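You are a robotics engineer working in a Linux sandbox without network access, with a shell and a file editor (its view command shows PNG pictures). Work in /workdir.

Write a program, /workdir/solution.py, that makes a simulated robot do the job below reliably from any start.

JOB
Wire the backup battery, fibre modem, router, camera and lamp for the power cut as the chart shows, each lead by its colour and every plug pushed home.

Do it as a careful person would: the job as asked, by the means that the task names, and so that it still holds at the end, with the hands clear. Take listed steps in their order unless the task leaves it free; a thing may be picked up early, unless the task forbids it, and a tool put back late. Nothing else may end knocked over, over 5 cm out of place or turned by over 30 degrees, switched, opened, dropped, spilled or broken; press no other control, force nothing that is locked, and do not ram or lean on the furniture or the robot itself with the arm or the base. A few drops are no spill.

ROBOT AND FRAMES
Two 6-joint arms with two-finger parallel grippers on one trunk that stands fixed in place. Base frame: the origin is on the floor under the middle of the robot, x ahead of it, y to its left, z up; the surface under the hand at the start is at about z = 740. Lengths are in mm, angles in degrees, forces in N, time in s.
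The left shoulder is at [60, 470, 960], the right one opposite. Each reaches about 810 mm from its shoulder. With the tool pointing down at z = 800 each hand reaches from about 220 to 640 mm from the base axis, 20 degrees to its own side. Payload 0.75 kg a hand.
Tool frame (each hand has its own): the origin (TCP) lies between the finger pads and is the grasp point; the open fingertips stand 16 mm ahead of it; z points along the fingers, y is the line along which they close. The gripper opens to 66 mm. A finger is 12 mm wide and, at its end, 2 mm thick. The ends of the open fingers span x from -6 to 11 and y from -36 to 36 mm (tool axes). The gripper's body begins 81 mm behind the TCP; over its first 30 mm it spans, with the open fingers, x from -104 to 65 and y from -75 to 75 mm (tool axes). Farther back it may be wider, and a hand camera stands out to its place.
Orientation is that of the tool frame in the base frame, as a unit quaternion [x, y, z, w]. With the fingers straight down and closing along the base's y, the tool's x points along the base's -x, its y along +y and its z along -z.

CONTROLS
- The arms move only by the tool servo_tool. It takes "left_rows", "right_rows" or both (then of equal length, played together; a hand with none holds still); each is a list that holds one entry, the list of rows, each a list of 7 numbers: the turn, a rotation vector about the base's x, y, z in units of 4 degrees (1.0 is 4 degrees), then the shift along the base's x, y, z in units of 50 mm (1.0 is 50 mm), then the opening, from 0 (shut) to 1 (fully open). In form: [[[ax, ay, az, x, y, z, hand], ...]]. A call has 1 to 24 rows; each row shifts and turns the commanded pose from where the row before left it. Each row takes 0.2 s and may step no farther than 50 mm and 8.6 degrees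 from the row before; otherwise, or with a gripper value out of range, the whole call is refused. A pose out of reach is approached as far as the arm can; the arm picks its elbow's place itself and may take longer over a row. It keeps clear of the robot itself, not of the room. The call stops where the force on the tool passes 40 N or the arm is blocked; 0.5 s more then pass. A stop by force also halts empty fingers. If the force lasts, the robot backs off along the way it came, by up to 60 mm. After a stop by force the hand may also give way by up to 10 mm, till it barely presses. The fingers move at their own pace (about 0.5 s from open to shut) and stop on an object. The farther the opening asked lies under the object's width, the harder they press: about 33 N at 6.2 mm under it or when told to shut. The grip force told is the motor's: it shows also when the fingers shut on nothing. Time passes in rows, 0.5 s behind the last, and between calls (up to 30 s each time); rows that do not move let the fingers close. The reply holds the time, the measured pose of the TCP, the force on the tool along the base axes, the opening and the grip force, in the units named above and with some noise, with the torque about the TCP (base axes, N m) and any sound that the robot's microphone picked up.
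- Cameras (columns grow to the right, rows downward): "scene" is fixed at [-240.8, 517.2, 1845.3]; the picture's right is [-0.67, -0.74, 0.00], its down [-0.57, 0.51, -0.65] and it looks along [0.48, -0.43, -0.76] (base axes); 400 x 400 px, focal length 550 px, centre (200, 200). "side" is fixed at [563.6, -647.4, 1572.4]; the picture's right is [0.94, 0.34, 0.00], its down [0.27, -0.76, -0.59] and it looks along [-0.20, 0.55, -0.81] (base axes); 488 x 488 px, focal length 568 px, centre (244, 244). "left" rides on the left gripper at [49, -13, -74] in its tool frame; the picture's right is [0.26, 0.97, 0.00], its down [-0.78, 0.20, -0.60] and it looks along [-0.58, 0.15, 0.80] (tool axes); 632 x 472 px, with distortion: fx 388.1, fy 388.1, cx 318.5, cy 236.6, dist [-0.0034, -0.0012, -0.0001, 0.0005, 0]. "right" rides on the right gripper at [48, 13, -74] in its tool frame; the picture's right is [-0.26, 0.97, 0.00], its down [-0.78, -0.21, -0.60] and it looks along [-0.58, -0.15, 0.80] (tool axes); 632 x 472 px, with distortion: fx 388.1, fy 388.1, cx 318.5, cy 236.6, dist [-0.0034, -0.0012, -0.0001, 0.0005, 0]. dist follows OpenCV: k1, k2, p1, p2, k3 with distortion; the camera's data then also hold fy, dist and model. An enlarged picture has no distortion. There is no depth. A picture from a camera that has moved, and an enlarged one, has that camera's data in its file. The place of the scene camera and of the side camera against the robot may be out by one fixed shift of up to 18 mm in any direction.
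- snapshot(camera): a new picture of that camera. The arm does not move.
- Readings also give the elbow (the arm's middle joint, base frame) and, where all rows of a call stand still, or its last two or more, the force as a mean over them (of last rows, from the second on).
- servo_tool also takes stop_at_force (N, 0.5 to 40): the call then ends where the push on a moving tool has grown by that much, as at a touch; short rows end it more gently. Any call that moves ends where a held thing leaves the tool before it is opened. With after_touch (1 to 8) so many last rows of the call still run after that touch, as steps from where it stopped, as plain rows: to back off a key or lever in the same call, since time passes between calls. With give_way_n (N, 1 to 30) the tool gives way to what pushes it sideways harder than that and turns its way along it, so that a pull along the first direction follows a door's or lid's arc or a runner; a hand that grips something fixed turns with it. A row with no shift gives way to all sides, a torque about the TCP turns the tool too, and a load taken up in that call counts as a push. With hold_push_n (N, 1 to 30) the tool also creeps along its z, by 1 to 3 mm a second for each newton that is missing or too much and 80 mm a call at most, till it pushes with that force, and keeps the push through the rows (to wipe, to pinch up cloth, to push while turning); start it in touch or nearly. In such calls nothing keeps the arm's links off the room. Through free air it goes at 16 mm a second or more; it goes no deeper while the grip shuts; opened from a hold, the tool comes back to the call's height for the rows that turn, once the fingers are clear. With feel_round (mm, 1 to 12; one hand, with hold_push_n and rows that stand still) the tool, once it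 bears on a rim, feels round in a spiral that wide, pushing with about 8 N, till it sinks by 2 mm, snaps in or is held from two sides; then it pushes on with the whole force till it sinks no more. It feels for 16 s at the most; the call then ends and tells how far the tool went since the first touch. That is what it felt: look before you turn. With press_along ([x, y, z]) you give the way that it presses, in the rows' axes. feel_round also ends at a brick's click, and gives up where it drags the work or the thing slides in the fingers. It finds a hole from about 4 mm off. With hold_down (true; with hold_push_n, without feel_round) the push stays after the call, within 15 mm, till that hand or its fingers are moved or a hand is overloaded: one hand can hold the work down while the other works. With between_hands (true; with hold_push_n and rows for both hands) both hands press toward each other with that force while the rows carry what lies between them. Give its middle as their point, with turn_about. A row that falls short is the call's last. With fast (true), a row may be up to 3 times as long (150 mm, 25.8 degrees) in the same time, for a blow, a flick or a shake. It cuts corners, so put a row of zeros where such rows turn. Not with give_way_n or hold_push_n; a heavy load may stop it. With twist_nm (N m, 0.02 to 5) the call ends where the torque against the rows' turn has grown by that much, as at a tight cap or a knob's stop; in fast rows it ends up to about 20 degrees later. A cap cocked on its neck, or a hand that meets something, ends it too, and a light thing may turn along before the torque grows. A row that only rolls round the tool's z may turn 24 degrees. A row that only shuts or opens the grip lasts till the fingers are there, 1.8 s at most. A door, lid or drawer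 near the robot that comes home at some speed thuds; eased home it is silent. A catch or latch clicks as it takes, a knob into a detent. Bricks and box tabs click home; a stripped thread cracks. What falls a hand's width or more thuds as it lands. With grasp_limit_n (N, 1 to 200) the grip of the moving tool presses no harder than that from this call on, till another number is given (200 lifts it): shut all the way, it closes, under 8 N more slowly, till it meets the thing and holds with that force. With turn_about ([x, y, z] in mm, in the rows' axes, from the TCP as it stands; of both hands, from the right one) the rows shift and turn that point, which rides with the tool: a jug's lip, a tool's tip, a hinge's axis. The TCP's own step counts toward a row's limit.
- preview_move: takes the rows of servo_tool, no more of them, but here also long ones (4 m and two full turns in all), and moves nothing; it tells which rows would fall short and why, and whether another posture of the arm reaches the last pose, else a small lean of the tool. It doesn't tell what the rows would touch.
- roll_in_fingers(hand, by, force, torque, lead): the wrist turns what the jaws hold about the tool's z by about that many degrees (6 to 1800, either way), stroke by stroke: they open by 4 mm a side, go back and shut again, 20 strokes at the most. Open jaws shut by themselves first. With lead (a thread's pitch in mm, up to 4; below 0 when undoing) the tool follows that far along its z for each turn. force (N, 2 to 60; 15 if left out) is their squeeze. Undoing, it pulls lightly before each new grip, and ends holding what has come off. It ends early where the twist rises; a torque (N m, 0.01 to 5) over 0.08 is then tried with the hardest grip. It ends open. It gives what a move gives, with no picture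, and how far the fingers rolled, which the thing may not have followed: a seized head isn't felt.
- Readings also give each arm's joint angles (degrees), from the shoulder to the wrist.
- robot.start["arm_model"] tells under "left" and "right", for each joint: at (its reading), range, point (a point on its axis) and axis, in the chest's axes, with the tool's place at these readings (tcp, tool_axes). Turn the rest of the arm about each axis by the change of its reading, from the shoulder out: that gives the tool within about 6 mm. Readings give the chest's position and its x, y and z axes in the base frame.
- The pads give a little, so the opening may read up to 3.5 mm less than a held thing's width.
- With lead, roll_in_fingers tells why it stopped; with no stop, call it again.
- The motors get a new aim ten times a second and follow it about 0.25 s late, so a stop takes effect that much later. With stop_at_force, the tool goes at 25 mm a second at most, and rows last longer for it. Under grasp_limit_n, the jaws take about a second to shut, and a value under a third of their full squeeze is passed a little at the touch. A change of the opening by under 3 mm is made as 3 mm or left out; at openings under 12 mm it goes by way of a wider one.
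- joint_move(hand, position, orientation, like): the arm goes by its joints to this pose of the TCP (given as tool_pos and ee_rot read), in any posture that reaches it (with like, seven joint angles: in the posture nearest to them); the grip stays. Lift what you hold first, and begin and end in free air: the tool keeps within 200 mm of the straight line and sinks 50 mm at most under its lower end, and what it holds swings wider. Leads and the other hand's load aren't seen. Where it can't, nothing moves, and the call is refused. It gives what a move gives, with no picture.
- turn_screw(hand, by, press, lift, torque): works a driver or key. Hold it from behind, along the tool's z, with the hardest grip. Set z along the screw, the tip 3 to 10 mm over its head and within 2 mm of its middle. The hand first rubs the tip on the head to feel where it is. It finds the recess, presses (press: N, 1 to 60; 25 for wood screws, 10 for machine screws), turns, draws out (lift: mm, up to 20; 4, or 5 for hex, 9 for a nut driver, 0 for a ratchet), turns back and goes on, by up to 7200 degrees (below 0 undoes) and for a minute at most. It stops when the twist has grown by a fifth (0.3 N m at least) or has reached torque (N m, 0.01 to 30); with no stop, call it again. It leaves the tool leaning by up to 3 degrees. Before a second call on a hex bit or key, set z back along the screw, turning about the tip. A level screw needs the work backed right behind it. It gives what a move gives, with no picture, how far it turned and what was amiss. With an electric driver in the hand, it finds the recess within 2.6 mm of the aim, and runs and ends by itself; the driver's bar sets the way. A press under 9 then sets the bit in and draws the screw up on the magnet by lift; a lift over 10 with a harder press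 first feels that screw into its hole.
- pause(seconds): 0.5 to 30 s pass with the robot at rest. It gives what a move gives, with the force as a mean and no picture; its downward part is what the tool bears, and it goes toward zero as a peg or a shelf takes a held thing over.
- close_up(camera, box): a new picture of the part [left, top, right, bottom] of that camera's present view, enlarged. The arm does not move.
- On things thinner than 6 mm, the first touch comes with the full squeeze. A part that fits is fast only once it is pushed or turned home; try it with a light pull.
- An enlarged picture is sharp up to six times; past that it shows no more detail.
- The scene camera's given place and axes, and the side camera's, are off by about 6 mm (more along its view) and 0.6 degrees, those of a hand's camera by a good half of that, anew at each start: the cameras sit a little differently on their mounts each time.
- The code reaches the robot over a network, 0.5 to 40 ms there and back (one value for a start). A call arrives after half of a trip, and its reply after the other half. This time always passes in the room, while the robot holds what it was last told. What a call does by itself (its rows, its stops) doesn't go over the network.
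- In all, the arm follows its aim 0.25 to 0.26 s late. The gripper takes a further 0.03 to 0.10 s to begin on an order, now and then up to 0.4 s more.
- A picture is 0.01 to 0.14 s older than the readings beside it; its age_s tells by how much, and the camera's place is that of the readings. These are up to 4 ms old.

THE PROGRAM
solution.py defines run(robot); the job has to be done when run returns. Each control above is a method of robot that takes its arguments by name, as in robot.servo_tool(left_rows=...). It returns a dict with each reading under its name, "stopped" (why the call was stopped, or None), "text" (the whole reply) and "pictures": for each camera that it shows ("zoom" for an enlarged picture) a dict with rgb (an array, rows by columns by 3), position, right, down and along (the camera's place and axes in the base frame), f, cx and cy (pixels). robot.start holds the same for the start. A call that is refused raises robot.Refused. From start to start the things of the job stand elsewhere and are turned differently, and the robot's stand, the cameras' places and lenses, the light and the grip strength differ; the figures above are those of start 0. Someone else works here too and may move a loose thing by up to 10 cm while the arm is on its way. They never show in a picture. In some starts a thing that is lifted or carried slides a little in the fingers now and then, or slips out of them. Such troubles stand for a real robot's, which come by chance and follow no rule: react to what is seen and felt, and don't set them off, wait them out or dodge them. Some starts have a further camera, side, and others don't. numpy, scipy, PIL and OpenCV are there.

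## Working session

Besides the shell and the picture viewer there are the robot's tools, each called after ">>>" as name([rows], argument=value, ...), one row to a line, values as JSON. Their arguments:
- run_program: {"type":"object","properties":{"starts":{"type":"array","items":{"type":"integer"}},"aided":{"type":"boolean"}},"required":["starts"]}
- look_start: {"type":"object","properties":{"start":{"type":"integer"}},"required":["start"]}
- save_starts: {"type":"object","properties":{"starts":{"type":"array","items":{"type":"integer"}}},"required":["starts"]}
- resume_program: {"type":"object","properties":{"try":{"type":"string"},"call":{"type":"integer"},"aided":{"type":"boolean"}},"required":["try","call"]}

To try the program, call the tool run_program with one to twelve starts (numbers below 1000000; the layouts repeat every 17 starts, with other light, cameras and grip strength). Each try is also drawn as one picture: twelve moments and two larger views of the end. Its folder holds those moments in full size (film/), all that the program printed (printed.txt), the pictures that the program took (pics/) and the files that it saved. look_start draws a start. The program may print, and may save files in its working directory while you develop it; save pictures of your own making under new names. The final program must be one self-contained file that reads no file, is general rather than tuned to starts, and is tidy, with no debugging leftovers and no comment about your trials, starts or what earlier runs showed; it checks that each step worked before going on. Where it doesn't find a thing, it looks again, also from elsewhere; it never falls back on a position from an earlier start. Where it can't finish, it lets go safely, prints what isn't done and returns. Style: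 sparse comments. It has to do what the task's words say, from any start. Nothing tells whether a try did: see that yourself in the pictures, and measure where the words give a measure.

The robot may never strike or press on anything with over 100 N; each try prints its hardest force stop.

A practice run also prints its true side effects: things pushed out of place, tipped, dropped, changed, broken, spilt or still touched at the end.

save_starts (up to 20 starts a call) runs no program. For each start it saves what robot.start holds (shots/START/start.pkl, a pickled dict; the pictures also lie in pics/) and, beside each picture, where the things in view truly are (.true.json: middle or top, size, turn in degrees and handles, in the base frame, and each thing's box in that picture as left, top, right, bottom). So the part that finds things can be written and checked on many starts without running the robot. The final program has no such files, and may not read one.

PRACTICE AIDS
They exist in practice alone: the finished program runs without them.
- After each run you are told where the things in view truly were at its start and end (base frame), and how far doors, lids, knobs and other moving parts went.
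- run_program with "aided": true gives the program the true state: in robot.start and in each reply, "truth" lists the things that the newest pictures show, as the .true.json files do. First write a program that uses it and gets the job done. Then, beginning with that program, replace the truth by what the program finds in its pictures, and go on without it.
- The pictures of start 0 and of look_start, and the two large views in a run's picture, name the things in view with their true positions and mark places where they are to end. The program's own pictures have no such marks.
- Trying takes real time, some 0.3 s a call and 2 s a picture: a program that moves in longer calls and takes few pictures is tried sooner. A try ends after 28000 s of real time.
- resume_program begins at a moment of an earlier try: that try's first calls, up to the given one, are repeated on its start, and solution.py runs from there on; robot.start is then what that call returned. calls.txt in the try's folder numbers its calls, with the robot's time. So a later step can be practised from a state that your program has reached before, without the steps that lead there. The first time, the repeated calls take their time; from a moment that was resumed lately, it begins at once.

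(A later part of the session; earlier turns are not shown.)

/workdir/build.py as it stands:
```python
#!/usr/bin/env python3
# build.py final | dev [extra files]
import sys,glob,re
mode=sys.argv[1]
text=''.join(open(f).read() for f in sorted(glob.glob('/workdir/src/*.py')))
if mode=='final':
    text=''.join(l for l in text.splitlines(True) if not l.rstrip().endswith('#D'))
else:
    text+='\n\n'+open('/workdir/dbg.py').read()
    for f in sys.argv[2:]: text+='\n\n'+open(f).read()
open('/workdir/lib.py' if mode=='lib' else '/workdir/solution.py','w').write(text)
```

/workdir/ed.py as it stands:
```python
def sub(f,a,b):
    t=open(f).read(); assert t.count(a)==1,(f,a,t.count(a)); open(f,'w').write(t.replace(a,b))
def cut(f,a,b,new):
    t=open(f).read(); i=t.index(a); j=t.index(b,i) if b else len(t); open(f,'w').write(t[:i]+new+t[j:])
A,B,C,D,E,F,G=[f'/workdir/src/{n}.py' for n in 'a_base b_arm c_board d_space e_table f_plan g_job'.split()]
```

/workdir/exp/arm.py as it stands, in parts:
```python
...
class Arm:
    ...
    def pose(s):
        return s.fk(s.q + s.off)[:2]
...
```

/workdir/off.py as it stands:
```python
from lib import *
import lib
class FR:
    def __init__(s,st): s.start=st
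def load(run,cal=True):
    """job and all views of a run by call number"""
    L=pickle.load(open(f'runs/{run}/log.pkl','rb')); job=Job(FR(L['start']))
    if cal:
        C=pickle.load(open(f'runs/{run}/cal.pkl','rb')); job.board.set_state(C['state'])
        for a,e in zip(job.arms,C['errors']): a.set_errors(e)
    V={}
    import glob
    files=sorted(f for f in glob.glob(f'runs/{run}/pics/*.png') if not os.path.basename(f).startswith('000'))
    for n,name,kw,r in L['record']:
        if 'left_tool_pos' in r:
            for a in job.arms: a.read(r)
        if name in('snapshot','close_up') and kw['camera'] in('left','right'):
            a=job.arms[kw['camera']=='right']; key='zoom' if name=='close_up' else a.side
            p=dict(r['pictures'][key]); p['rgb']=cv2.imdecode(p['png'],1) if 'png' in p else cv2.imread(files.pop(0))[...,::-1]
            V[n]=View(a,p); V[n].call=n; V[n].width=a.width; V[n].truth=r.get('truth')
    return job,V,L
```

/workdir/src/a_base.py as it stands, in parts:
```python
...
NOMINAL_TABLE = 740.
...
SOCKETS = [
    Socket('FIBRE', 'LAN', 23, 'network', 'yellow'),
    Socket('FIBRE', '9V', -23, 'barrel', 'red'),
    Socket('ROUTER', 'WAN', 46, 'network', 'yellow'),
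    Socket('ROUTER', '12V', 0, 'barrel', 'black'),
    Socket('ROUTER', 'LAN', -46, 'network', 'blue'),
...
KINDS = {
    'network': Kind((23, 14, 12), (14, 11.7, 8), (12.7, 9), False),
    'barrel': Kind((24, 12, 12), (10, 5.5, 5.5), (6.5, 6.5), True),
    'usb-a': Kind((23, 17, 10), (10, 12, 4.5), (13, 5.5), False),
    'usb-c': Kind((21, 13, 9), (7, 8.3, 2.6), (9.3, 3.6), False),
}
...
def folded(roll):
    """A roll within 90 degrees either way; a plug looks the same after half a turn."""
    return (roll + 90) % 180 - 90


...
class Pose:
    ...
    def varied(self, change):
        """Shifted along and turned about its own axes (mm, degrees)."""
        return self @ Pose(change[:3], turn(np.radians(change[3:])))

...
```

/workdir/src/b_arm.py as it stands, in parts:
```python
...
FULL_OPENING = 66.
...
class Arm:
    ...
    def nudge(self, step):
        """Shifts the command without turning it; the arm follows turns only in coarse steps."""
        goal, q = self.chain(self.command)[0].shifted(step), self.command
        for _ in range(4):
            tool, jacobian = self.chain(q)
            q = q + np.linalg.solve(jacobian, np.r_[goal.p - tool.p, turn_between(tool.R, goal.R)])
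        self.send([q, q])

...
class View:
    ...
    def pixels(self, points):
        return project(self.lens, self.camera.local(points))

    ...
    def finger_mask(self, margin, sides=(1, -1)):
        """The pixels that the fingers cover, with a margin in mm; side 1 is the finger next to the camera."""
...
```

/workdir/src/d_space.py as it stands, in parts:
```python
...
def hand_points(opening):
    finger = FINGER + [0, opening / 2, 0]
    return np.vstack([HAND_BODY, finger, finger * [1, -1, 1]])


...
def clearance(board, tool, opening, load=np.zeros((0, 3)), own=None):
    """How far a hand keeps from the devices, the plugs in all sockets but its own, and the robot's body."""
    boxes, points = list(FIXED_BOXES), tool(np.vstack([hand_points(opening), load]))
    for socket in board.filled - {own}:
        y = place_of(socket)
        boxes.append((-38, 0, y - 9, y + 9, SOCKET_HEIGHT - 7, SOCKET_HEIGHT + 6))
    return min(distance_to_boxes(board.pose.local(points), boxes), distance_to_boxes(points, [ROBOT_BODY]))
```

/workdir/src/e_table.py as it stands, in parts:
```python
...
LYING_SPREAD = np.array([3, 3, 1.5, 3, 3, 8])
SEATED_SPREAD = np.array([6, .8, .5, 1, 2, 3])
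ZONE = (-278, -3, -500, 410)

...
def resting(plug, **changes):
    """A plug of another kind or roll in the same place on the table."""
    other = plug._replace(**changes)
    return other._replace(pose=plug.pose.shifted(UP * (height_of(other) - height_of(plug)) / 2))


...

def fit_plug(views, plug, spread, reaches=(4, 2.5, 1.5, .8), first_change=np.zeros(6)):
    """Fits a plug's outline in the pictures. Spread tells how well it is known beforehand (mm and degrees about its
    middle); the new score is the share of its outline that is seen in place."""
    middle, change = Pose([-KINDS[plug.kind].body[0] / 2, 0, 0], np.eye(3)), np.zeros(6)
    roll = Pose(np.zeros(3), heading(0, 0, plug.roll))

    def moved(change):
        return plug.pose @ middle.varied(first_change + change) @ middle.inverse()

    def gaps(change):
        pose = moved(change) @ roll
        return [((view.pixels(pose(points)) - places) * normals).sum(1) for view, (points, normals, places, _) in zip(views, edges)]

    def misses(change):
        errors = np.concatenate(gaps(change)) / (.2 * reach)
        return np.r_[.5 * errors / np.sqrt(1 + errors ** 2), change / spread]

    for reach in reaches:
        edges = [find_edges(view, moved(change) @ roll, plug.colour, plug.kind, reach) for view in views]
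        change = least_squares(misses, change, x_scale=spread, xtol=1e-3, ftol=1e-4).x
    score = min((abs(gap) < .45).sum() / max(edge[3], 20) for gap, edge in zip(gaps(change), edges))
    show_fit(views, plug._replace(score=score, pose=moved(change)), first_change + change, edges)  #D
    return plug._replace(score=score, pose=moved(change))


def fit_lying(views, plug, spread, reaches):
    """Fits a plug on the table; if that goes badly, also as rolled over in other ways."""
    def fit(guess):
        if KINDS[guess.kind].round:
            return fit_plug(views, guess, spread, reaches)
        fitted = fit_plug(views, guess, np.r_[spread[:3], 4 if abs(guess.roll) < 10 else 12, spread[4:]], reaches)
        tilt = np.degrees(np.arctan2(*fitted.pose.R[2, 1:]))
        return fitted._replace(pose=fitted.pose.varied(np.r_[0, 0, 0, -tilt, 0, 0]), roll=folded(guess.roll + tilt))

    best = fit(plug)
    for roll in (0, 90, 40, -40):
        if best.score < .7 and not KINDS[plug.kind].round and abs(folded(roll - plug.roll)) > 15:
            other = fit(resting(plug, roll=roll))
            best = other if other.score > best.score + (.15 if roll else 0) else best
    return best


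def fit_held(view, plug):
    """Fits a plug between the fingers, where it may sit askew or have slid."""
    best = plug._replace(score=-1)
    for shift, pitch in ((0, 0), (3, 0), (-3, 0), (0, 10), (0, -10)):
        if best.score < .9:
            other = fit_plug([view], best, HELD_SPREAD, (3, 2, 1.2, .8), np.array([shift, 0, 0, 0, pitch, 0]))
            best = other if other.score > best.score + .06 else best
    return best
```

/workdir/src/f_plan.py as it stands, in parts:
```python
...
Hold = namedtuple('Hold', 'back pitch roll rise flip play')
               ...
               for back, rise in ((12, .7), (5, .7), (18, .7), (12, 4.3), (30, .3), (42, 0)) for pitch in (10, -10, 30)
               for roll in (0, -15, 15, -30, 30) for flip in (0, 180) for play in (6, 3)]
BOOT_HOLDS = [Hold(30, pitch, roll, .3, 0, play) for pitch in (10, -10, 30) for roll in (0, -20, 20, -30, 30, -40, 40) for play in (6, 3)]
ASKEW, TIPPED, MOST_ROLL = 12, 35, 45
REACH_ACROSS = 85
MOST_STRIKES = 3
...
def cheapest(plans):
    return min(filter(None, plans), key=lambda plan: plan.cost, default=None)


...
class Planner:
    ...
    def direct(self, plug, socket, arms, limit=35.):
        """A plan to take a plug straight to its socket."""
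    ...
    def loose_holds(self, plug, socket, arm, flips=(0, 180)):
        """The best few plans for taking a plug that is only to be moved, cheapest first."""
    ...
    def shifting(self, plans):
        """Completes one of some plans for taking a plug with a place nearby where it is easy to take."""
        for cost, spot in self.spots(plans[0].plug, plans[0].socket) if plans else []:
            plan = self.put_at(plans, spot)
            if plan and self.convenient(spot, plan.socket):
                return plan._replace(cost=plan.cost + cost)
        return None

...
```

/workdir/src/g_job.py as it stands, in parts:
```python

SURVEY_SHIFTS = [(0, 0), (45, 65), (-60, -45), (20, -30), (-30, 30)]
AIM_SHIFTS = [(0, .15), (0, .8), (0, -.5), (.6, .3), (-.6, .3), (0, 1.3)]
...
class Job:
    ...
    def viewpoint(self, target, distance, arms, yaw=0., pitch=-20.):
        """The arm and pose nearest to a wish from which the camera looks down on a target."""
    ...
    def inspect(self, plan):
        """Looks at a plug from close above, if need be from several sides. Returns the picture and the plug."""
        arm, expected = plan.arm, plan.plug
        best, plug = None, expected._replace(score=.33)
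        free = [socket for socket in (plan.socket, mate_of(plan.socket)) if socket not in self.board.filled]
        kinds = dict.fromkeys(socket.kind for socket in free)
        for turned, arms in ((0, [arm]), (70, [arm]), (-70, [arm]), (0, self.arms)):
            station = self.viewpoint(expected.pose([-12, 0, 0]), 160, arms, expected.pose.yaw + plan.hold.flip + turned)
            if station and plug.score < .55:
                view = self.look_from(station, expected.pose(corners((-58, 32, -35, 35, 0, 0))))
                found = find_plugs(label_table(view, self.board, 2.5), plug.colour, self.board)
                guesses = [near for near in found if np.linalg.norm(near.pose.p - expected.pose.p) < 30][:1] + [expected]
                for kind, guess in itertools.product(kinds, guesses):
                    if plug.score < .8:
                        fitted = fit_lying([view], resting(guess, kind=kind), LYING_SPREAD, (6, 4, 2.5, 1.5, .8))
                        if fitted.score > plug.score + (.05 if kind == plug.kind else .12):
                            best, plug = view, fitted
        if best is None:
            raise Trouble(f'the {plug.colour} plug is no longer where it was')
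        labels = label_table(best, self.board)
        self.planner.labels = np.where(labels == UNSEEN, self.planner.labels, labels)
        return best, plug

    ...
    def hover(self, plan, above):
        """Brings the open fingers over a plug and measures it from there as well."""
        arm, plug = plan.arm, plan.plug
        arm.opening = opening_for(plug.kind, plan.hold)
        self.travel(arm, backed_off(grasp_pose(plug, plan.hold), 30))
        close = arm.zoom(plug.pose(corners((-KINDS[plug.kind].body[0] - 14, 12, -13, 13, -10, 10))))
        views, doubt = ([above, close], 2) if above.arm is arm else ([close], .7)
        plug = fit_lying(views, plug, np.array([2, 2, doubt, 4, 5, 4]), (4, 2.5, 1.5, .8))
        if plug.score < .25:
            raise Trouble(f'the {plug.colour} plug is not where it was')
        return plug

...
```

```bash
cd /workdir && python3 - <<'E'
from ed import *
cut(E,"def fit_lying(","def fit_held(",'''def fit_rolled(views, plug, spread, reaches):
    """Fits a plug on the table together with its roll."""
    if KINDS[plug.kind].round:
        return fit_plug(views, plug, spread, reaches)
    fitted = fit_plug(views, plug, np.r_[spread[:3], 4 if abs(plug.roll) < 10 else 12, spread[4:]], reaches)
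    tilt = np.degrees(np.arctan2(*fitted.pose.R[2, 1:]))
    return fitted._replace(pose=fitted.pose.varied(np.r_[0, 0, 0, -tilt, 0, 0]), roll=folded(plug.roll + tilt))


def fit_lying(view, plug, spread, reaches):
    """Fits a plug on the table; if that goes badly, also as rolled over in other ways."""
    best = fit_rolled([view], plug, spread, reaches)
    for roll in (0, 90, 40, -40):
        if best.score < .7 and not KINDS[plug.kind].round and abs(folded(roll - plug.roll)) > 15:
            other = fit_rolled([view], resting(plug, roll=roll), spread, reaches)
            best = other if other.score > (max(best.score + .15, .55) if roll else best.score) else best
    return best


''')
sub(G,"fit_lying([view], resting","fit_lying(view, resting")
sub(G,'''        views, doubt = ([above, close], 2) if above.arm is arm else ([close], .7)
        plug = fit_lying(views, plug, np.array([2, 2, doubt, 4, 5, 4]), (4, 2.5, 1.5, .8))
''','''        roll = fit_lying(close, plug, HOVER_SPREAD, FIT_REACHES).roll
        if abs(folded(roll - plug.roll)) > ASKEW:
            plug = resting(plug, roll=roll)
        views, doubt = ([above, close], 1) if above.arm is arm else ([close], [1, 1, .35, 1, 1, 1])
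        plug = fit_rolled(views, plug, HOVER_SPREAD * doubt, FIT_REACHES)
''')
sub(E,"SEATED_SPREAD =","HOVER_SPREAD = np.array([2, 2, 2, 4, 5, 4])\nSEATED_SPREAD =")
sub(E,"ZONE = (-278","FIT_REACHES = (4, 2.5, 1.5, .8)\nZONE = (-278")
sub(E,"reaches=(4, 2.5, 1.5, .8), first","reaches=FIT_REACHES, first")
sub(G,"LYING_SPREAD, (6, 4, 2.5, 1.5, .8))","LYING_SPREAD, (6, *FIT_REACHES))")
sub(F,"""               for roll in (0, -15, 15, -30, 30) for flip in (0, 180) for play in (6, 3)]
BOOT_HOLDS = [Hold(30, pitch, roll, .3, 0, play) for pitch in (10, -10, 30) for roll in (0, -20, 20, -30, 30, -40, 40) for play in (6, 3)]
""","""               for roll in (0, -15, 15, -30, 30) for flip in (0, 180) for play in (6, 3)]
BOOT_HOLDS = [Hold(31, pitch, roll, .3, 0, play) for pitch in (30, 20, 40)
              for roll in (0, -20, 20, -30, 30, -40, 40) for play in (6, 3)]
""")
E
grep -n "back < 25\|hold.back" src/*.py | head -30; grep -h "^PLAN" runs/025_start*/dbg.txt runs/029_start4*/dbg.txt | grep -o "(\(30\|42\), [-0-9]*, [-0-9]*, [.0-9]*, [0-9]*" | sort | uniq -c
```

```text
src/f_plan.py:11:PLAIN_HOLDS = [hold for hold in FIRM_HOLDS if (hold.back, hold.roll, hold.play) == (12, 0, 6)]
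src/f_plan.py:25:    return width if hold.back < length + 3 else 6 if hold.back < length + 14 else 4
src/f_plan.py:41:    slope = np.degrees(np.arcsin(forward[2])) * (hold.back < 25) * (-1 if hold.flip else 1)
src/f_plan.py:44:    return Pose(plug.pose([-hold.back, 0, 0]) + UP * (above - height_of(plug) / 2) - axes @ FINGERTIP, axes)
src/f_plan.py:111:        return self.near_loop(plug.pose, (-hold.back, kind.tip[0]), kind.body[1] / 2)
src/f_plan.py:143:        on_top, middle, beside = (self.patch(plug.pose, (-hold.back - 6, -hold.back + 7), across)
src/f_plan.py:148:        caught = self.near_loop(plug.pose, (-hold.back - 8, -hold.back + 9), half + hold.play + 3)
src/f_plan.py:160:        key = arm.side, socket, hold.back, hold.pitch, frozenset(self.board.filled)
src/f_plan.py:189:        return sum(8 * ((failed.arm, failed.hold.back) == (arm, hold.back)) + 4 * (failed.hold.pitch == hold.pitch)
src/f_plan.py:196:            key = hold.back, hold.rise, hold.play
src/f_plan.py:205:            return abs(hold.back - 12) + abs(hold.pitch - 25) / 3 + abs(hold.roll) + 6 - hold.play
src/f_plan.py:219:            return (abs(hold.back - 12) / 3 + abs(hold.pitch - 15) / 8 + abs(hold.roll) / 4 + hold.rise * 2 + hold.flip / 30
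src/g_job.py:201:        drawn = arm.tool().shifted(UP * 2 - heading(plug.pose.yaw)[:, 0] * (hold.back + 20))
      1 (30, 10, -15, 0.3, 0
      8 (30, 10, 0, 0.3, 0
      1 (30, 10, 15, 0.3, 0
      1 (42, -10, 0, 0, 0
      1 (42, 10, -15, 0, 0
      1 (42, 10, -30, 0, 0
      1 (42, 10, 0, 0, 0
      1 (42, 30, 0, 0, 0
```

```bash
cd /workdir && python3 - <<'E'
from ed import *
sub(F,"""               for roll in (0, -15, 15, -30, 30) for flip in (0, 180) for play in (6, 3)]
BOOT""","""               for roll in (0, -15, 15, -30, 30) for flip in (0, 180) for play in (6, 3)
               if back != 30 or (pitch > 0) == (flip == 0)]
BOOT""")
E
cat exp/cont.py; awk 'length>135 && !/#D$/ {print FILENAME": "FNR": "length}' src/*.py; cat sm.py | head -50
```

```text
def run(robot):
    import traceback
    global CALL_CAP
    def clock_of(run, call):
        return float([l for l in open(f'/workdir/runs/{run}/calls.txt') if l.split()[0] == str(call)][0].split()[1])
    RUN, CALL, more = min(CASES, key=lambda c: abs(clock_of(c[0], c[1]) - robot.start['clock']))
    robot = Recorder(robot); sys.stdout = open('dbg.txt', 'w', buffering=1); t = time.time()
    CALL_CAP = CALL + more
    print('resumed', RUN, CALL)
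    try:
        job, _ = restore(robot, RUN, CALL)
        for a in job.arms: a.__dict__.setdefault('heard_pop', False)
        job.wire(); job.finish()
    except Exception: print(traceback.format_exc()[-300:])
    finally: print('time', time.time() - t, robot.calls); robot.save(); sys.stdout.flush()
src/c_board.py: 144: 136
src/e_table.py: 81: 136
src/g_job.py: 50: 137
src/g_job.py: 65: 141
src/g_job.py: 119: 153
src/g_job.py: 211: 136
import sys,re,glob
# compact: one line per plan; -a prints all, else only odd ones
ALL='-a' in sys.argv
runs=[r.split('/')[-1] for a in sys.argv[1:] if a!='-a' for r in sorted(glob.glob(f'runs/{a}*' if 'start' not in a else f'runs/{a}'),key=lambda r:int(r.split('start')[1]))]
f=lambda l:[float(x) for x in re.findall(r'-?\d+\.?\d*(?:e-?\d+)?',l)]
for run in runs:
    out=''; push=[]; lines=[]; order=''; gaps=[]; last=None
    def fp():
        global push,out
        if push:
            P=[f(l) for l in push]; L=max(P,key=lambda p:p[0]); M=min(P,key=lambda p:p[0])
            out+=(' F%d x%.1f'%(L[0],L[1]) if L[0]>0 else '')+(' pull%d'%M[0] if M[0]<0 else ''); push=[]
    def flush():
        global out
        fp()
        odd=any(k in out for k in('!!','RELAY','UNPLUG','heard','None','held','OUT','RESYNC','pull','ROLL','DRAWN','YAW',' sh')) or len(re.findall(r' h\d',out))>1
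        if out and (ALL or odd): lines.append(out)
        out=''
    fit=None; tail=''
    for l in open(f'runs/{run}/dbg.txt'):
        t=l.strip()
        if t.startswith('push'): push.append(l); continue
        if t.startswith('NOTE'):
            if 'snap' in l: out+='*'
            elif 'heard' in l: out+=' '+re.search(r'heard[^\']*',l).group(0)
            continue
        fp()
        if t.startswith('fit'):
            w=t.replace(' on edge','E').split(); s=float(w[5]); fit=(w[1],max(s,fit[1])) if fit and fit[0]==w[1] else (w[1],s); continue
        if t.startswith('PLAN'):
            flush(); m=re.search(r"PLAN (\d+) Socket\(device='(\w+)', label='([\w ]+)'.*colour='(\w+)'\) (\d+) (\w+) \((.*?)\) (.*)",t)
            out=f'{m[1]} {m[2][:3]} {m[4][:3]} c{m[5]} {m[6][0]} '+m[7].replace(' ','').replace(',0.7,0,',';')+('' if m[8]=='None' else ' UNPLUG' if 'UNPLUG' in m[8] else ' LAY' if 'LAY' in m[8] else ' RELAY')+' i%d'%(fit[1]*100)
            order+=(m[4][0].upper() if m[4]=='blue' else m[4][0])+('' if m[8]=='None' else '^' if 'UNPLUG' in m[8] else '~' if 'LAY' in m[8] else "'")
        elif t.startswith('TROUBLE'): out+=' !! '+t[8:70]; flush()
        elif t.startswith('time'): flush(); tail='t%d calls %s'%(float(t.split()[1]),t.split()[2])
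        elif t.startswith(('Trace','nothing','not done','File')) or 'Error' in t: flush(); lines.append(t[:150])
        elif t.startswith('the '): out+=' held-up'
        elif t.startswith(('ROLL','DRAWN')): out+=' '+t
        elif t.startswith('share'): out+=' sh%.1f'%f(t)[0]
        elif t.startswith('resync'): out+=' RESYNC'
        elif t.startswith('held'): out+=' h%d'%(f(t)[0]*100)+(' roll%d'%f(t)[4] if abs(f(t)[4])>4 else '')
        elif t.startswith('settled'): out+=' s%.1f'%f(t)[0]
        elif t.startswith('grip'): out+=' p%d g%.1f'%(fit[1]*100 if fit else 0,f(t)[0])
        elif t.startswith('gap'):
            if 'None' in t: out+=' None:'+''.join(t.split()[2:])
            else:
                gaps.append(f(t)[0])
                if gaps[-1]>2.2: out+=' OUT%.1f'%gaps[-1]
                if abs(int(t.split()[-1]))>6: out+=' YAW'+''.join(t.split()[2:-1])+':'+t.split()[-1]
    flush()
```

```bash
cd /workdir && awk 'length>128 && !/#D$/ {print FILENAME": "FNR": "length": "$0}' src/*.py
```

```text
src/b_arm.py: 194: 135:         """Steers a point on the tool along a line, stopping at these distances from a target. Returns how far off the line it ends."""
src/b_arm.py: 198: 129:             self.nudge(direction * np.clip(ahead - distance, .3, 2.2 + .6 * max(distance, 0)) + .7 * (error - ahead * direction))
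src/b_arm.py: 232: 129: FINGER_OUTLINE = np.array([(-1.3, 0, 15.6), (8.4, 0, 15.6), (-1.3, 1.4, 15.6), (8.4, 1.4, 15.6), (-27, 6.5, -58), (-27, 20, -58),
src/c_board.py: 144: 136:         fit = least_squares(misses, np.concatenate([arm.errors for arm in self.arms] + [self.state]), method='lm', xtol=1e-4, ftol=1e-3)
src/e_table.py: 81: 136:     return (.75 * flanks / flanks.sum() + .25 * tail / tail.sum() - around / around.sum() - .1 * ahead / ahead.sum()).astype(np.float32)
src/e_table.py: 133: 131:     core = ring * (width / 2 - rounding) if KINDS[kind].round else np.sign(ring) * [0, width / 2 - rounding, height / 2 - rounding]
src/e_table.py: 168: 131:     hidden = cv2.remap(view.finger_mask(.3, (1, -1) if colour == 'black' else (1,)), lines, None, cv2.INTER_NEAREST, borderValue=1)
src/e_table.py: 169: 132:     profiles = cv2.remap(cv2.GaussianBlur(view.rgb.astype(np.float32), (0, 0), max(.7, .12 * scale)), lines, None, cv2.INTER_LINEAR)
src/e_table.py: 194: 132:         return [((view.pixels(pose(points)) - places) * normals).sum(1) for view, (points, normals, places, _) in zip(views, edges)]
src/f_plan.py: 308: 130:             sockets = sockets if len(plugs) == 2 else [socket for socket in sockets for plug in plugs if plug.kind == socket.kind]
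src/f_plan.py: 334: 130:             plan = self.direct(plug, socket, arms) or cheapest(self.shifting(self.loose_holds(plug, socket, arm)) for arm in arms)
src/g_job.py: 50: 137:         for y, x, pitch in ((150, 270, 15), (80, 270, 15), (220, 270, 15), (120, 330, 15), (20, 250, 12), (150, 230, 5), (-40, 270, 12)):
src/g_job.py: 65: 141:                     and pose(hand_points(FULL_OPENING))[:, 2].min() > NOMINAL_TABLE + 50 and clearance(self.board, pose, FULL_OPENING) > 35):
src/g_job.py: 93: 129:                    for turned in (0, -15, 15, -30, 30, -50, 50, -90, 90) for raised in (0, 10, 20, 32) for rolled in (0, -15, 15)
src/g_job.py: 118: 134:         stations = [self.viewpoint(self.board.pose([shift[0] - 125, y + shift[1], 0]), 270, self.arms) for y in range(-410, 401, 135)]
src/g_job.py: 119: 153:         stations = sorted(filter(None, stations), key=lambda station: abs(station[1].p[1]) if station[0] is self.active else 2000 - abs(station[1].p[1]))
src/g_job.py: 211: 136:         changes = itertools.product((0, 30, -30), range(0, 330, 20), (0, -15, 15, -30, 30, -50, 50, -80, 80), (0, -15, 15, -30, 30, 45))
src/g_job.py: 447: 134:                 self.unchecked = [socket for socket in SOCKETS[::self.active.sign] if socket in self.board.filled | {*self.unchecked}]
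```

```bash
cd /workdir && python3 - <<'E'
from ed import *
sub(B,'''"""Steers a point on the tool along a line, stopping at these distances from a target. Returns how far off the line it ends."""''',
 '''"""Steers a point on the tool along a line, stopping at these distances from a target. Returns the error across."""''')
sub(B,'''            self.nudge(direction * np.clip(ahead - distance, .3, 2.2 + .6 * max(distance, 0)) + .7 * (error - ahead * direction))
''','''            advance = np.clip(ahead - distance, .3, 2.2 + .6 * max(distance, 0))
            self.nudge(direction * advance + .7 * (error - ahead * direction))
''')
sub(B,'''(8.4, 1.4, 15.6), (-27, 6.5, -58), (-27, 20, -58),
                           (23, 2.5''','''(8.4, 1.4, 15.6),
                           (-27, 6.5, -58), (-27, 20, -58), (23, 2.5''')
sub(C,'''        fit = least_squares(misses, np.concatenate([arm.errors for arm in self.arms] + [self.state]), method='lm', xtol=1e-4, ftol=1e-3)
''','''        start = np.concatenate([arm.errors for arm in self.arms] + [self.state])
        fit = least_squares(misses, start, method='lm', xtol=1e-4, ftol=1e-3)
''')
sub(E,'''    return (.75 * flanks / flanks.sum() + .25 * tail / tail.sum() - around / around.sum() - .1 * ahead / ahead.sum()).astype(np.float32)
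''','''    parts = (.75, flanks), (.25, tail), (-1, around), (-.1, ahead)
    return sum(weight * part / part.sum() for weight, part in parts).astype(np.float32)
''')
sub(E,'''    core = ring * (width / 2 - rounding) if KINDS[kind].round else np.sign(ring) * [0, width / 2 - rounding, height / 2 - rounding]
''','''    core = (ring if KINDS[kind].round else np.sign(ring)) * [0, width / 2 - rounding, height / 2 - rounding]
''')
sub(E,'''    hidden = cv2.remap(view.finger_mask(.3, (1, -1) if colour == 'black' else (1,)), lines, None, cv2.INTER_NEAREST, borderValue=1)
    profiles = cv2.remap(cv2.GaussianBlur(view.rgb.astype(np.float32), (0, 0), max(.7, .12 * scale)), lines, None, cv2.INTER_LINEAR)
''','''    fingers = view.finger_mask(.3, (1, -1) if colour == 'black' else (1,))
    hidden = cv2.remap(fingers, lines, None, cv2.INTER_NEAREST, borderValue=1)
    smooth = cv2.GaussianBlur(view.rgb.astype(np.float32), (0, 0), max(.7, .12 * scale))
    profiles = cv2.remap(smooth, lines, None, cv2.INTER_LINEAR)
''')
sub(E,'''        return [((view.pixels(pose(points)) - places) * normals).sum(1) for view, (points, normals, places, _) in zip(views, edges)]
''','''        return [((view.pixels(pose(points)) - places) * normals).sum(1)
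                for view, (points, normals, places, _) in zip(views, edges)]
''')
sub(F,'''            sockets = sockets if len(plugs) == 2 else [socket for socket in sockets for plug in plugs if plug.kind == socket.kind]
''','''            if len(plugs) == 1:
                sockets = [socket for socket in sockets if socket.kind == plugs[0].kind]
''')
sub(F,'''            plan = self.direct(plug, socket, arms) or cheapest(self.shifting(self.loose_holds(plug, socket, arm)) for arm in arms)
''','''            plan = (self.direct(plug, socket, arms)
                    or cheapest(self.shifting(self.loose_holds(plug, socket, arm)) for arm in arms))
''')
sub(G,'''        for y, x, pitch in ((150, 270, 15), (80, 270, 15), (220, 270, 15), (120, 330, 15), (20, 250, 12), (150, 230, 5), (-40, 270, 12)):
''','''        for x, y, pitch in SEARCH_PLACES:
''')
sub(G,"SURVEY_SHIFTS = [","SEARCH_PLACES = [(270, 150, 15), (270, 80, 15), (270, 220, 15), (330, 120, 15), (250, 20, 12), (230, 150, 5), (270, -40, 12)]\nSURVEY_SHIFTS = [")
sub(G,'''                    and pose(hand_points(FULL_OPENING))[:, 2].min() > NOMINAL_TABLE + 50 and clearance(self.board, pose, FULL_OPENING) > 35):
''','''                    and pose(hand_points(FULL_OPENING))[:, 2].min() > NOMINAL_TABLE + 50
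                    and clearance(self.board, pose, FULL_OPENING) > 35):
''')
sub(G,'''for raised in (0, 10, 20, 32) for rolled in (0, -15, 15)
                   for farther''','''for raised in (0, 10, 20, 32)
                   for rolled in (0, -15, 15) for farther''')
sub(G,'''        stations = [self.viewpoint(self.board.pose([shift[0] - 125, y + shift[1], 0]), 270, self.arms) for y in range(-410, 401, 135)]
        stations = sorted(filter(None, stations), key=lambda station: abs(station[1].p[1]) if station[0] is self.active else 2000 - abs(station[1].p[1]))
''','''        def order(station):
            arm, pose = station
            return (0, abs(pose.p[1])) if arm is self.active else (1, -abs(pose.p[1]))

        targets = [self.board.pose([shift[0] - 125, y + shift[1], 0]) for y in range(-410, 401, 135)]
        stations = sorted(filter(None, (self.viewpoint(target, 270, self.arms) for target in targets)), key=order)
''')
sub(G,'''        changes = itertools.product((0, 30, -30), range(0, 330, 20), (0, -15, 15, -30, 30, -50, 50, -80, 80), (0, -15, 15, -30, 30, 45))
''','''        changes = itertools.product((0, 30, -30), range(0, 330, 20),
                                    (0, -15, 15, -30, 30, -50, 50, -80, 80), (0, -15, 15, -30, 30, 45))
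''')
sub(G,'''                self.unchecked = [socket for socket in SOCKETS[::self.active.sign] if socket in self.board.filled | {*self.unchecked}]
''','''                doubtful = self.board.filled | set(self.unchecked)
                self.unchecked = [socket for socket in SOCKETS[::self.active.sign] if socket in doubtful]
''')
E
./build.py lib && python3 -c "import lib" && python3 -m pyflakes lib.py 2>/dev/null | head; cat t39.py; ls runs/029_start40 | grep ck | head -30 | tr '\n' ' '; cat exp/full.py
```

```text
from off import *
import glob,io,contextlib
# t39.py run:call,... plan at checkpoints
class R:
    start=None; calls=0
for a in sys.argv[1:]:
    run,calls=a.split(':')
    for c in calls.split(','):
        job,_=restore(R(),run,int(c)); pl=job.planner; B=job.board.pose
        half=[c for c in COLOURS if len(pl.plugged(c))==1]; pl.on_top=half[0] if half else pl.on_top
        buf=io.StringIO(); t=time.time()
        with contextlib.redirect_stdout(buf): plan=pl.next_plan()
        s=f'{run[-2:]}:{c} t{time.time()-t:.0f} '
        if plan:
            s+=f'{plan.plug.colour} c{plan.cost:.0f} {plan.arm.side[0]} {plan.socket.device[:3]} '+','.join(map(str,plan.hold))+(' UNPLUG' if plan.socket in job.board.filled else ' COVERED' if pl.covered(plan.plug,plan.hold) else '')
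            if plan.spot: s+=f' spot {B.local(plan.spot.p)[:2].round()} {plan.spot.yaw:.0f}'
            if plan.foot: s+=f' foot {B.local(plan.foot.p)[:2].round()}'
        print(s)
ck1042.pkl ck1060.pkl ck1099.pkl ck1117.pkl ck1158.pkl ck1176.pkl ck130.pkl ck149.pkl ck188.pkl ck207.pkl ck229.pkl ck251.pkl ck273.pkl ck312.pkl ck358.pkl ck377.pkl ck417.pkl ck436.pkl ck498.pkl ck517.pkl ck559.pkl ck605.pkl ck624.pkl ck664.pkl ck681.pkl ck720.pkl ck766.pkl ck786.pkl ck82.pkl ck826.pkl plain_run = run


def run(robot):
    import traceback
    robot = Recorder(robot); t = time.time()
    sys.stdout = open('dbg.txt', 'w', buffering=1)
    try:
        plain_run(robot)
    except Exception:
        print(traceback.format_exc())
    finally:
        print('time', time.time() - t, robot.calls); robot.save(); sys.stdout.flush()


plain_calibrate = Job.calibrate


def calibrate_and_chart(job, arm):
    plain_calibrate(job, arm)
    if arm.side == 'left':
        job.travel(arm, Pose([300, 130, 930], hand_axes(-10, 25)))
        cv2.imwrite('chart.png', arm.zoom(job.board.pose([[150, -150, 130], [150, 150, 330], [150, 150, 130], [150, -150, 330]])).rgb[..., ::-1])


Job.calibrate = calibrate_and_chart
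```

```bash
cd /workdir && timeout 400 python3 t39.py 029_start40:82,188,312,436,720,786 029_start39:1043 2>&1 | cut -c1-170; python3 - <<'E'
import cv2,glob,numpy as np,re
fs={}
for f in sorted(glob.glob('/workdir/runs/*/chart.png')):
    s=int(re.search(r'start(\d+)',f)[1]); fs[s%17]=f
print(sorted(fs))
ims=[cv2.resize(cv2.imread(fs[k]),(380,284)) for k in sorted(fs)]
ims+=[ims[0]*0]*(-len(ims)%5)
cv2.imwrite('/workdir/v/a.png',np.vstack([np.hstack(ims[i:i+5]) for i in range(0,len(ims),5)]))
E
```

```text
40:82 t2 white c14 r BAC 30,10,-15,0.3,0,6 spot [-150.    6.] 90 foot [-130. -420.]
40:188 t0 white c6 r CAM 12,20,0,0.7,0,6
40:312 t2 yellow c32 l FIB 30,10,0,0.3,0,6 spot [-141.    8.] -71 foot [-200.  360.]
40:436 t0 yellow c25 l ROU 16,25,0,0.7,0,3
40:720 t1 green c6 r BAC 12,10,0,0.7,0,6 spot [-100.   55.] 90 foot [-160. -420.]
40:786 t0 green c4 r BAC 12,25,0,0.7,0,6
39:1043 t1 red c25 l BAC 12,10,0,4.3,0,6 spot [-175.  -60.] -91
[0, 1, 2, 3, 4, 5, 6, 7, 8, 9, 10, 11, 12, 13, 14, 15, 16]
```

View /workdir/v/a.png

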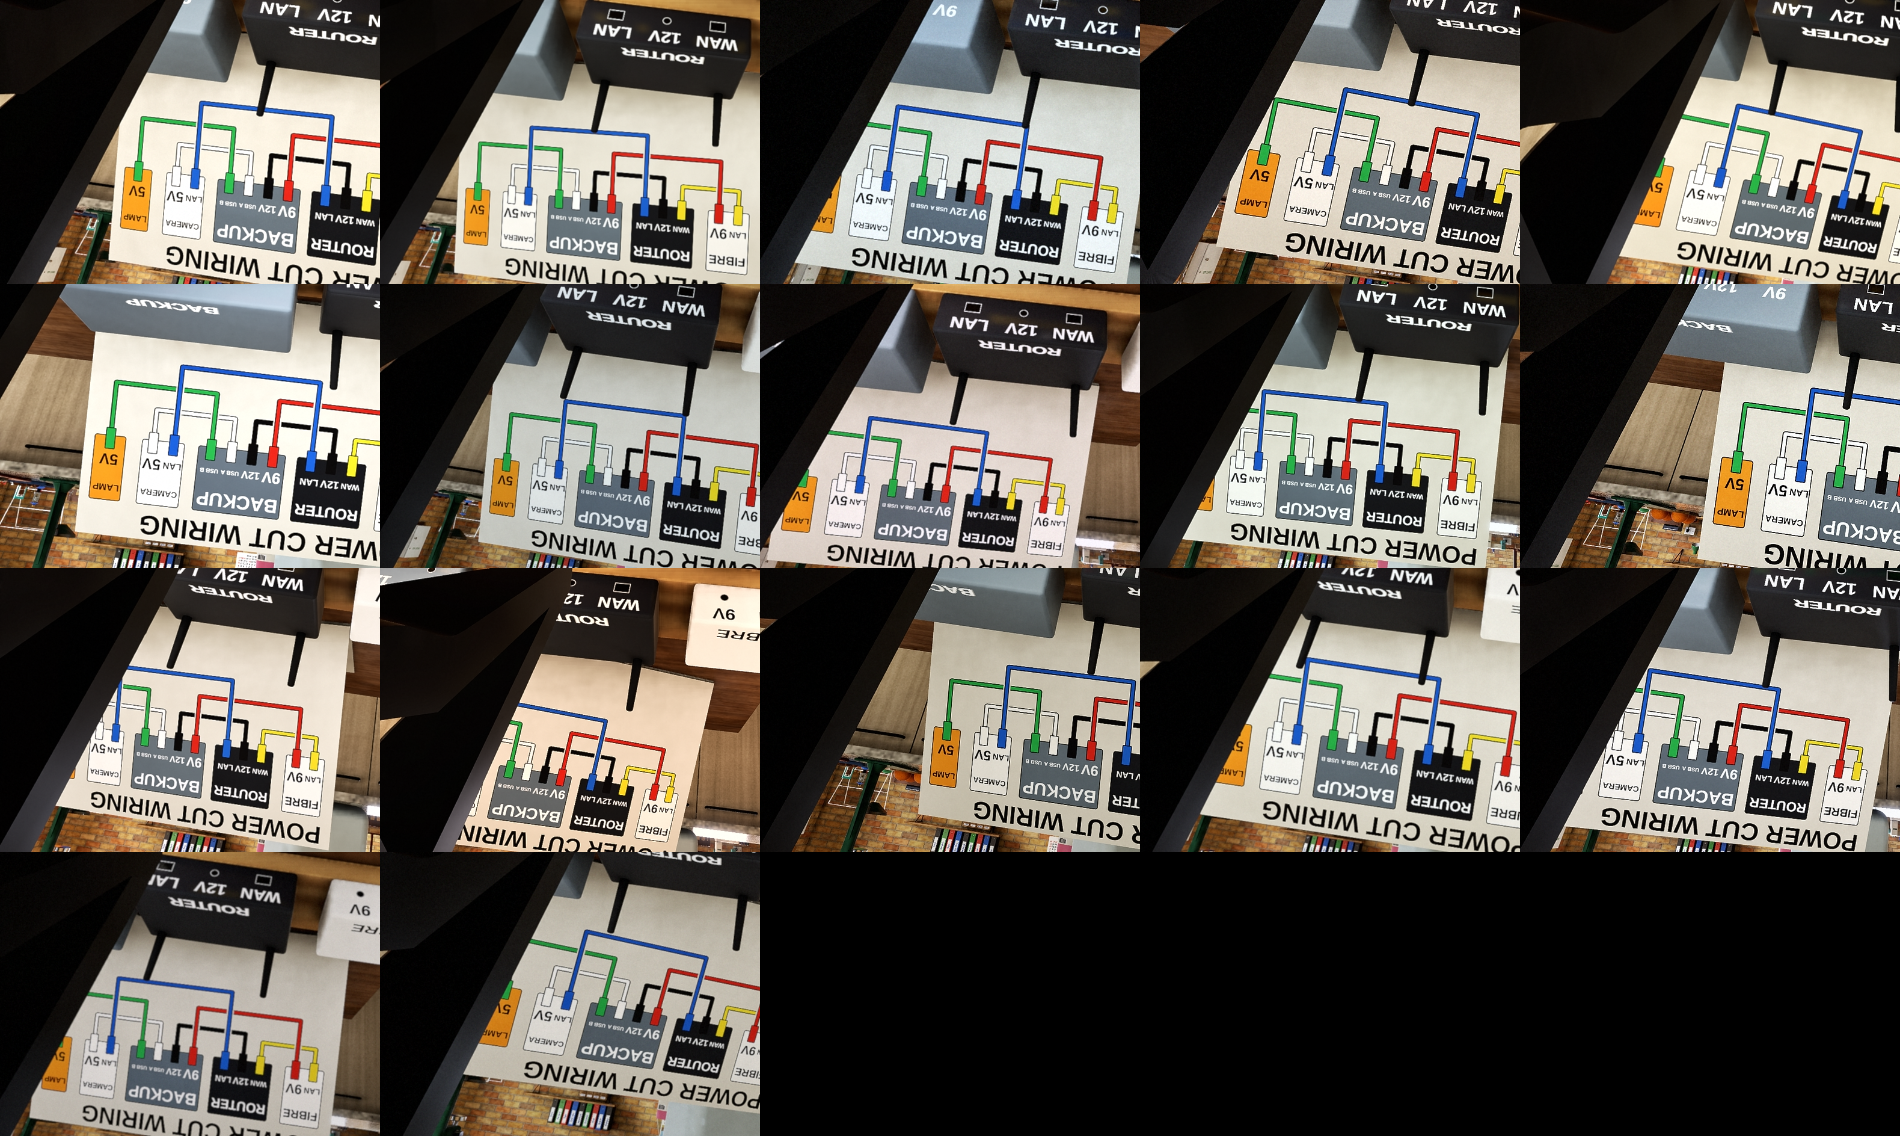

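```bash
cd /workdir && cp -r src src_old6 && ./build.py dev exp/full.py && python3 -c "import solution" && df -h /workdir | tail -1
```

```text
/dev/vda        252G   15G   67G  18% /
```

>>> run_program(starts=[48,49,50,51,52,53])

```text
start 48: the program ran to its end; ended at 1777 s after 1151 calls; force stops 0; side effects: none; picture: runs/031_start48/film.png
truly, at the start (base frame, mm): yellow lead middle [433.0, 83.0, 743.0]; yellow plug middle [439.0, 268.0, 746.0], turned -2.0 degrees; yellow plug middle [424.0, -102.0, 746.0], turned 178.0 degrees; white lead middle [422.0, -236.0, 743.0]; white plug middle [385.0, -37.0, 745.0], turned 14.0 degrees; white plug middle [453.0, -433.0, 744.0], turned -171.0 degrees; black lead middle [321.0, 35.0, 744.0]; black plug middle [336.0, 238.0, 746.0], turned -4.0 degrees; black plug middle [305.0, -167.0, 746.0], turned 177.0 degrees; green lead middle [396.0, -48.0, 743.0]; green plug middle [450.0, 172.0, 745.0], turned -13.0 degrees; green plug middle [337.0, -264.0, 744.0], turned 165.0 degrees; red lead middle [323.0, 80.0, 743.0]; red plug middle [303.0, 328.0, 746.0], turned 4.0 degrees; red plug middle [341.0, -168.0, 746.0], turned -176.0 degrees; blue lead middle [269.0, -196.0, 743.0]
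truly, at the end (base frame, mm): yellow lead middle [386.0, 225.0, 762.0]; yellow plug middle [479.0, 161.0, 780.0], turned -89.0 degrees; yellow plug middle [479.0, 298.0, 780.0], turned -90.0 degrees; white lead middle [382.0, -205.0, 759.0]; white plug middle [477.0, -108.0, 780.0], turned -90.0 degrees; white plug middle [477.0, -283.0, 779.0], turned -90.0 degrees; black lead middle [378.0, 26.0, 766.0]; black plug middle [478.0, 115.0, 780.0], turned 90.0 degrees; black plug middle [478.0, -62.0, 780.0], turned 90.0 degrees; green lead middle [372.0, -266.0, 758.0]; green plug middle [477.0, -154.0, 780.0], turned -90.0 degrees; green plug middle [477.0, -378.0, 779.0], turned -91.0 degrees; red lead middle [365.0, 108.0, 760.0]; red plug middle [478.0, -16.0, 780.0], turned -91.0 degrees; red plug middle [477.0, 252.0, 779.0], turned 90.0 degrees; blue lead middle [359.0, -86.0, 760.0]

start 49: the program ran to its end; ended at 1874 s after 1172 calls; force stops 0; side effects: none; picture: runs/031_start49/film.png
truly, at the start (base frame, mm): yellow lead middle [399.0, 75.0, 743.0]; yellow plug middle [377.0, 259.0, 746.0], turned 5.0 degrees; yellow plug middle [435.0, -106.0, 746.0], turned -164.0 degrees; white lead middle [445.0, -214.0, 743.0]; white plug middle [448.0, -12.0, 745.0], turned -1.0 degrees; white plug middle [440.0, -414.0, 744.0], turned 179.0 degrees; black lead middle [359.0, 9.0, 744.0]; black plug middle [338.0, 211.0, 746.0], turned 2.0 degrees; black plug middle [367.0, -193.0, 746.0], turned 175.0 degrees; green lead middle [345.0, -96.0, 744.0]; green plug middle [325.0, 129.0, 745.0], turned 5.0 degrees; green plug middle [367.0, -319.0, 744.0], turned -173.0 degrees; red lead middle [340.0, -85.0, 743.0]; red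 plug middle [375.0, 159.0, 746.0], turned 0.0 degrees; red plug middle [300.0, -329.0, 746.0], turned -180.0 degrees; blue lead middle [237.0, -146.0, 743.0]
truly, at the end (base frame, mm): yellow lead middle [387.0, 179.0, 760.0]; yellow plug middle [479.0, 248.0, 780.0], turned -90.0 degrees; yellow plug middle [479.0, 111.0, 780.0], turned -90.0 degrees; white lead middle [379.0, -236.0, 767.0]; white plug middle [477.0, -158.0, 780.0], turned -90.0 degrees; white plug middle [476.0, -332.0, 779.0], turned -96.0 degrees; black lead middle [379.0, -23.0, 763.0]; black plug middle [478.0, -112.0, 780.0], turned -91.0 degrees; black plug middle [478.0, 65.0, 780.0], turned -90.0 degrees; green lead middle [372.0, -314.0, 760.0]; green plug middle [477.0, -204.0, 780.0], turned -90.0 degrees; green plug middle [477.0, -427.0, 780.0], turned -91.0 degrees; red lead middle [365.0, 67.0, 757.0]; red plug middle [478.0, -66.0, 780.0], turned -90.0 degrees; red plug middle [478.0, 202.0, 780.0], turned -89.0 degrees; blue lead middle [359.0, -138.0, 759.0]

start 50: the program ran to its end; ended at 3000 s after 2051 calls; force stops 0; side effects: none; picture: runs/031_start50/film.png
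truly, at the start (base frame, mm): yellow lead middle [495.0, 21.0, 743.0]; yellow plug middle [487.0, 206.0, 746.0], turned 1.0 degrees; yellow plug middle [503.0, -164.0, 746.0], turned -177.0 degrees; white lead middle [465.0, -277.0, 744.0]; white plug middle [518.0, -83.0, 746.0], turned -23.0 degrees; white plug middle [426.0, -473.0, 744.0], turned 170.0 degrees; black lead middle [478.0, -93.0, 745.0]; black plug middle [532.0, 102.0, 746.0], turned -9.0 degrees; black plug middle [417.0, -286.0, 746.0], turned 169.0 degrees; green lead middle [367.0, -266.0, 743.0]; green plug middle [379.0, -40.0, 745.0], turned -3.0 degrees; green plug middle [352.0, -490.0, 744.0], turned 177.0 degrees; red lead middle [460.0, -84.0, 743.0]; red plug middle [457.0, 164.0, 746.0], turned 0.0 degrees; red plug middle [465.0, -332.0, 746.0], turned -172.0 degrees; blue lead middle [346.0, -124.0, 743.0]
truly, at the end (base frame, mm): yellow lead middle [435.0, 178.0, 764.0]; yellow plug middle [529.0, 111.0, 780.0], turned -90.0 degrees; yellow plug middle [529.0, 248.0, 780.0], turned -90.0 degrees; white lead middle [429.0, -245.0, 766.0]; white plug middle [527.0, -158.0, 780.0], turned -90.0 degrees; white plug middle [526.0, -333.0, 781.0], turned -90.0 degrees; black lead middle [433.0, -15.0, 760.0]; black plug middle [527.0, 65.0, 780.0], turned -91.0 degrees; black plug middle [527.0, -111.0, 780.0], turned -93.0 degrees; green lead middle [422.0, -316.0, 760.0]; green plug middle [527.0, -204.0, 780.0], turned 90.0 degrees; green plug middle [527.0, -428.0, 780.0], turned 90.0 degrees; red lead middle [419.0, 52.0, 757.0]; red plug middle [528.0, -66.0, 780.0], turned -90.0 degrees; red plug middle [527.0, 202.0, 780.0], turned -95.0 degrees; blue lead middle [409.0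, -134.0, 759.0]

start 51: the program ran to its end; ended at 1948 s after 1304 calls; force stops 1, the hardest at 40 N; side effects: none; picture: runs/031_start51/film.png
truly, at the start (base frame, mm): yellow lead middle [422.0, 44.0, 743.0]; yellow plug middle [397.0, 228.0, 746.0], turned 7.0 degrees; yellow plug middle [463.0, -135.0, 746.0], turned -160.0 degrees; white lead middle [426.0, -112.0, 743.0]; white plug middle [401.0, 89.0, 745.0], turned 8.0 degrees; white plug middle [454.0, -309.0, 744.0], turned -171.0 degrees; black lead middle [361.0, -13.0, 743.0]; black plug middle [346.0, 189.0, 746.0], turned 4.0 degrees; black plug middle [372.0, -216.0, 746.0], turned -176.0 degrees; green lead middle [321.0, -222.0, 743.0]; green plug middle [322.0, 4.0, 745.0], turned 0.0 degrees; green plug middle [318.0, -447.0, 744.0], turned 180.0 degrees; red lead middle [286.0, 9.0, 743.0]; red plug middle [280.0, 257.0, 746.0], turned 1.0 degrees; red plug middle [269.0, -238.0, 746.0], turned 169.0 degrees; blue lead middle [299.0, -136.0, 743.0]
truly, at the end (base frame, mm): yellow lead middle [386.0, 228.0, 761.0]; yellow plug middle [479.0, 298.0, 780.0], turned -90.0 degrees; yellow plug middle [479.0, 161.0, 780.0], turned -90.0 degrees; white lead middle [381.0, -192.0, 759.0]; white plug middle [477.0, -108.0, 780.0], turned -90.0 degrees; white plug middle [477.0, -283.0, 780.0], turned -90.0 degrees; black lead middle [396.0, -12.0, 769.0]; black plug middle [477.0, -62.0, 780.0], turned -89.0 degrees; black plug middle [478.0, 115.0, 780.0], turned -93.0 degrees; green lead middle [376.0, -252.0, 757.0]; green plug middle [477.0, -154.0, 780.0], turned -89.0 degrees; green plug middle [477.0, -378.0, 780.0], turned -91.0 degrees; red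 lead middle [365.0, 116.0, 758.0]; red plug middle [478.0, 252.0, 779.0], turned -91.0 degrees; red plug middle [478.0, -16.0, 780.0], turned -91.0 degrees; blue lead middle [359.0, -83.0, 757.0]

start 52: the program ran to its end; ended at 2974 s after 1948 calls; force stops 5, the hardest at 44 N; side effects: none; picture: runs/031_start52/film.png
truly, at the start (base frame, mm): yellow lead middle [426.0, 21.0, 743.0]; yellow plug middle [397.0, 203.0, 746.0], turned 9.0 degrees; yellow plug middle [454.0, -162.0, 746.0], turned -171.0 degrees; white lead middle [375.0, -182.0, 743.0]; white plug middle [379.0, 20.0, 745.0], turned -1.0 degrees; white plug middle [370.0, -382.0, 744.0], turned 179.0 degrees; black lead middle [333.0, -37.0, 743.0]; black plug middle [308.0, 165.0, 746.0], turned 7.0 degrees; black plug middle [355.0, -239.0, 746.0], turned -173.0 degrees; green lead middle [325.0, -175.0, 743.0]; green plug middle [341.0, 50.0, 745.0], turned -8.0 degrees; green plug middle [319.0, -399.0, 744.0], turned 179.0 degrees; red lead middle [381.0, 77.0, 743.0]; red plug middle [349.0, 323.0, 746.0], turned 7.0 degrees; red plug middle [411.0, -170.0, 746.0], turned -173.0 degrees; blue lead middle [288.0, 14.0, 743.0]
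truly, at the end (base frame, mm): yellow lead middle [387.0, 224.0, 760.0]; yellow plug middle [479.0, 298.0, 780.0], turned -91.0 degrees; yellow plug middle [479.0, 161.0, 780.0], turned -89.0 degrees; white lead middle [380.0, -196.0, 759.0]; white plug middle [477.0, -108.0, 780.0], turned -91.0 degrees; white plug middle [476.0, -283.0, 779.0], turned -90.0 degrees; black lead middle [387.0, -3.0, 767.0]; black plug middle [478.0, 115.0, 780.0], turned -91.0 degrees; black plug middle [477.0, -62.0, 780.0], turned -89.0 degrees; green lead middle [382.0, -295.0, 764.0]; green plug middle [477.0, -154.0, 780.0], turned 90.0 degrees; green plug middle [476.0, -378.0, 780.0], turned 89.0 degrees; red lead middle [407.0, 65.0, 776.0]; red plug middle [477.0, -16.0, 780.0], turned -91.0 degrees; red plug middle [477.0, 251.0, 780.0], turned -85.0 degrees; blue lead middle [359.0, -87.0, 757.0]

start 53: the program ran to its end; ended at 1718 s after 1092 calls; force stops 0; side effects: none; picture: runs/031_start53/film.png
truly, at the start (base frame, mm): yellow lead middle [436.0, 79.0, 744.0]; yellow plug middle [415.0, 263.0, 746.0], turned 7.0 degrees; yellow plug middle [449.0, -106.0, 748.0], turned -177.0 degrees; white lead middle [459.0, -144.0, 743.0]; white plug middle [457.0, 58.0, 745.0], turned -3.0 degrees; white plug middle [466.0, -344.0, 744.0], turned -177.0 degrees; black lead middle [377.0, 99.0, 743.0]; black plug middle [381.0, 303.0, 746.0], turned -1.0 degrees; black plug middle [375.0, -104.0, 746.0], turned -177.0 degrees; green lead middle [402.0, -127.0, 743.0]; green plug middle [377.0, 98.0, 749.0], turned 7.0 degrees; green plug middle [421.0, -351.0, 744.0], turned -176.0 degrees; red lead middle [324.0, 19.0, 743.0]; red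 plug middle [286.0, 265.0, 746.0], turned 8.0 degrees; red plug middle [385.0, -220.0, 746.0], turned -154.0 degrees; blue lead middle [369.0, -71.0, 743.0]
truly, at the end (base frame, mm): yellow lead middle [385.0, 223.0, 766.0]; yellow plug middle [479.0, 161.0, 780.0], turned -90.0 degrees; yellow plug middle [479.0, 298.0, 780.0], turned -89.0 degrees; white lead middle [380.0, -196.0, 759.0]; white plug middle [477.0, -108.0, 780.0], turned -92.0 degrees; white plug middle [477.0, -283.0, 780.0], turned -90.0 degrees; black lead middle [379.0, 16.0, 763.0]; black plug middle [478.0, -62.0, 780.0], turned -84.0 degrees; black plug middle [477.0, 115.0, 780.0], turned 91.0 degrees; green lead middle [379.0, -240.0, 776.0]; green plug middle [477.0, -154.0, 781.0], turned -90.0 degrees; green plug middle [476.0, -376.0, 780.0], turned -98.0 degrees; red lead middle [364.0, 115.0, 759.0]; red plug middle [477.0, -16.0, 780.0], turned -91.0 degrees; red plug middle [478.0, 252.0, 780.0], turned -91.0 degrees; blue lead middle [371.0, -111.0, 759.0]
```

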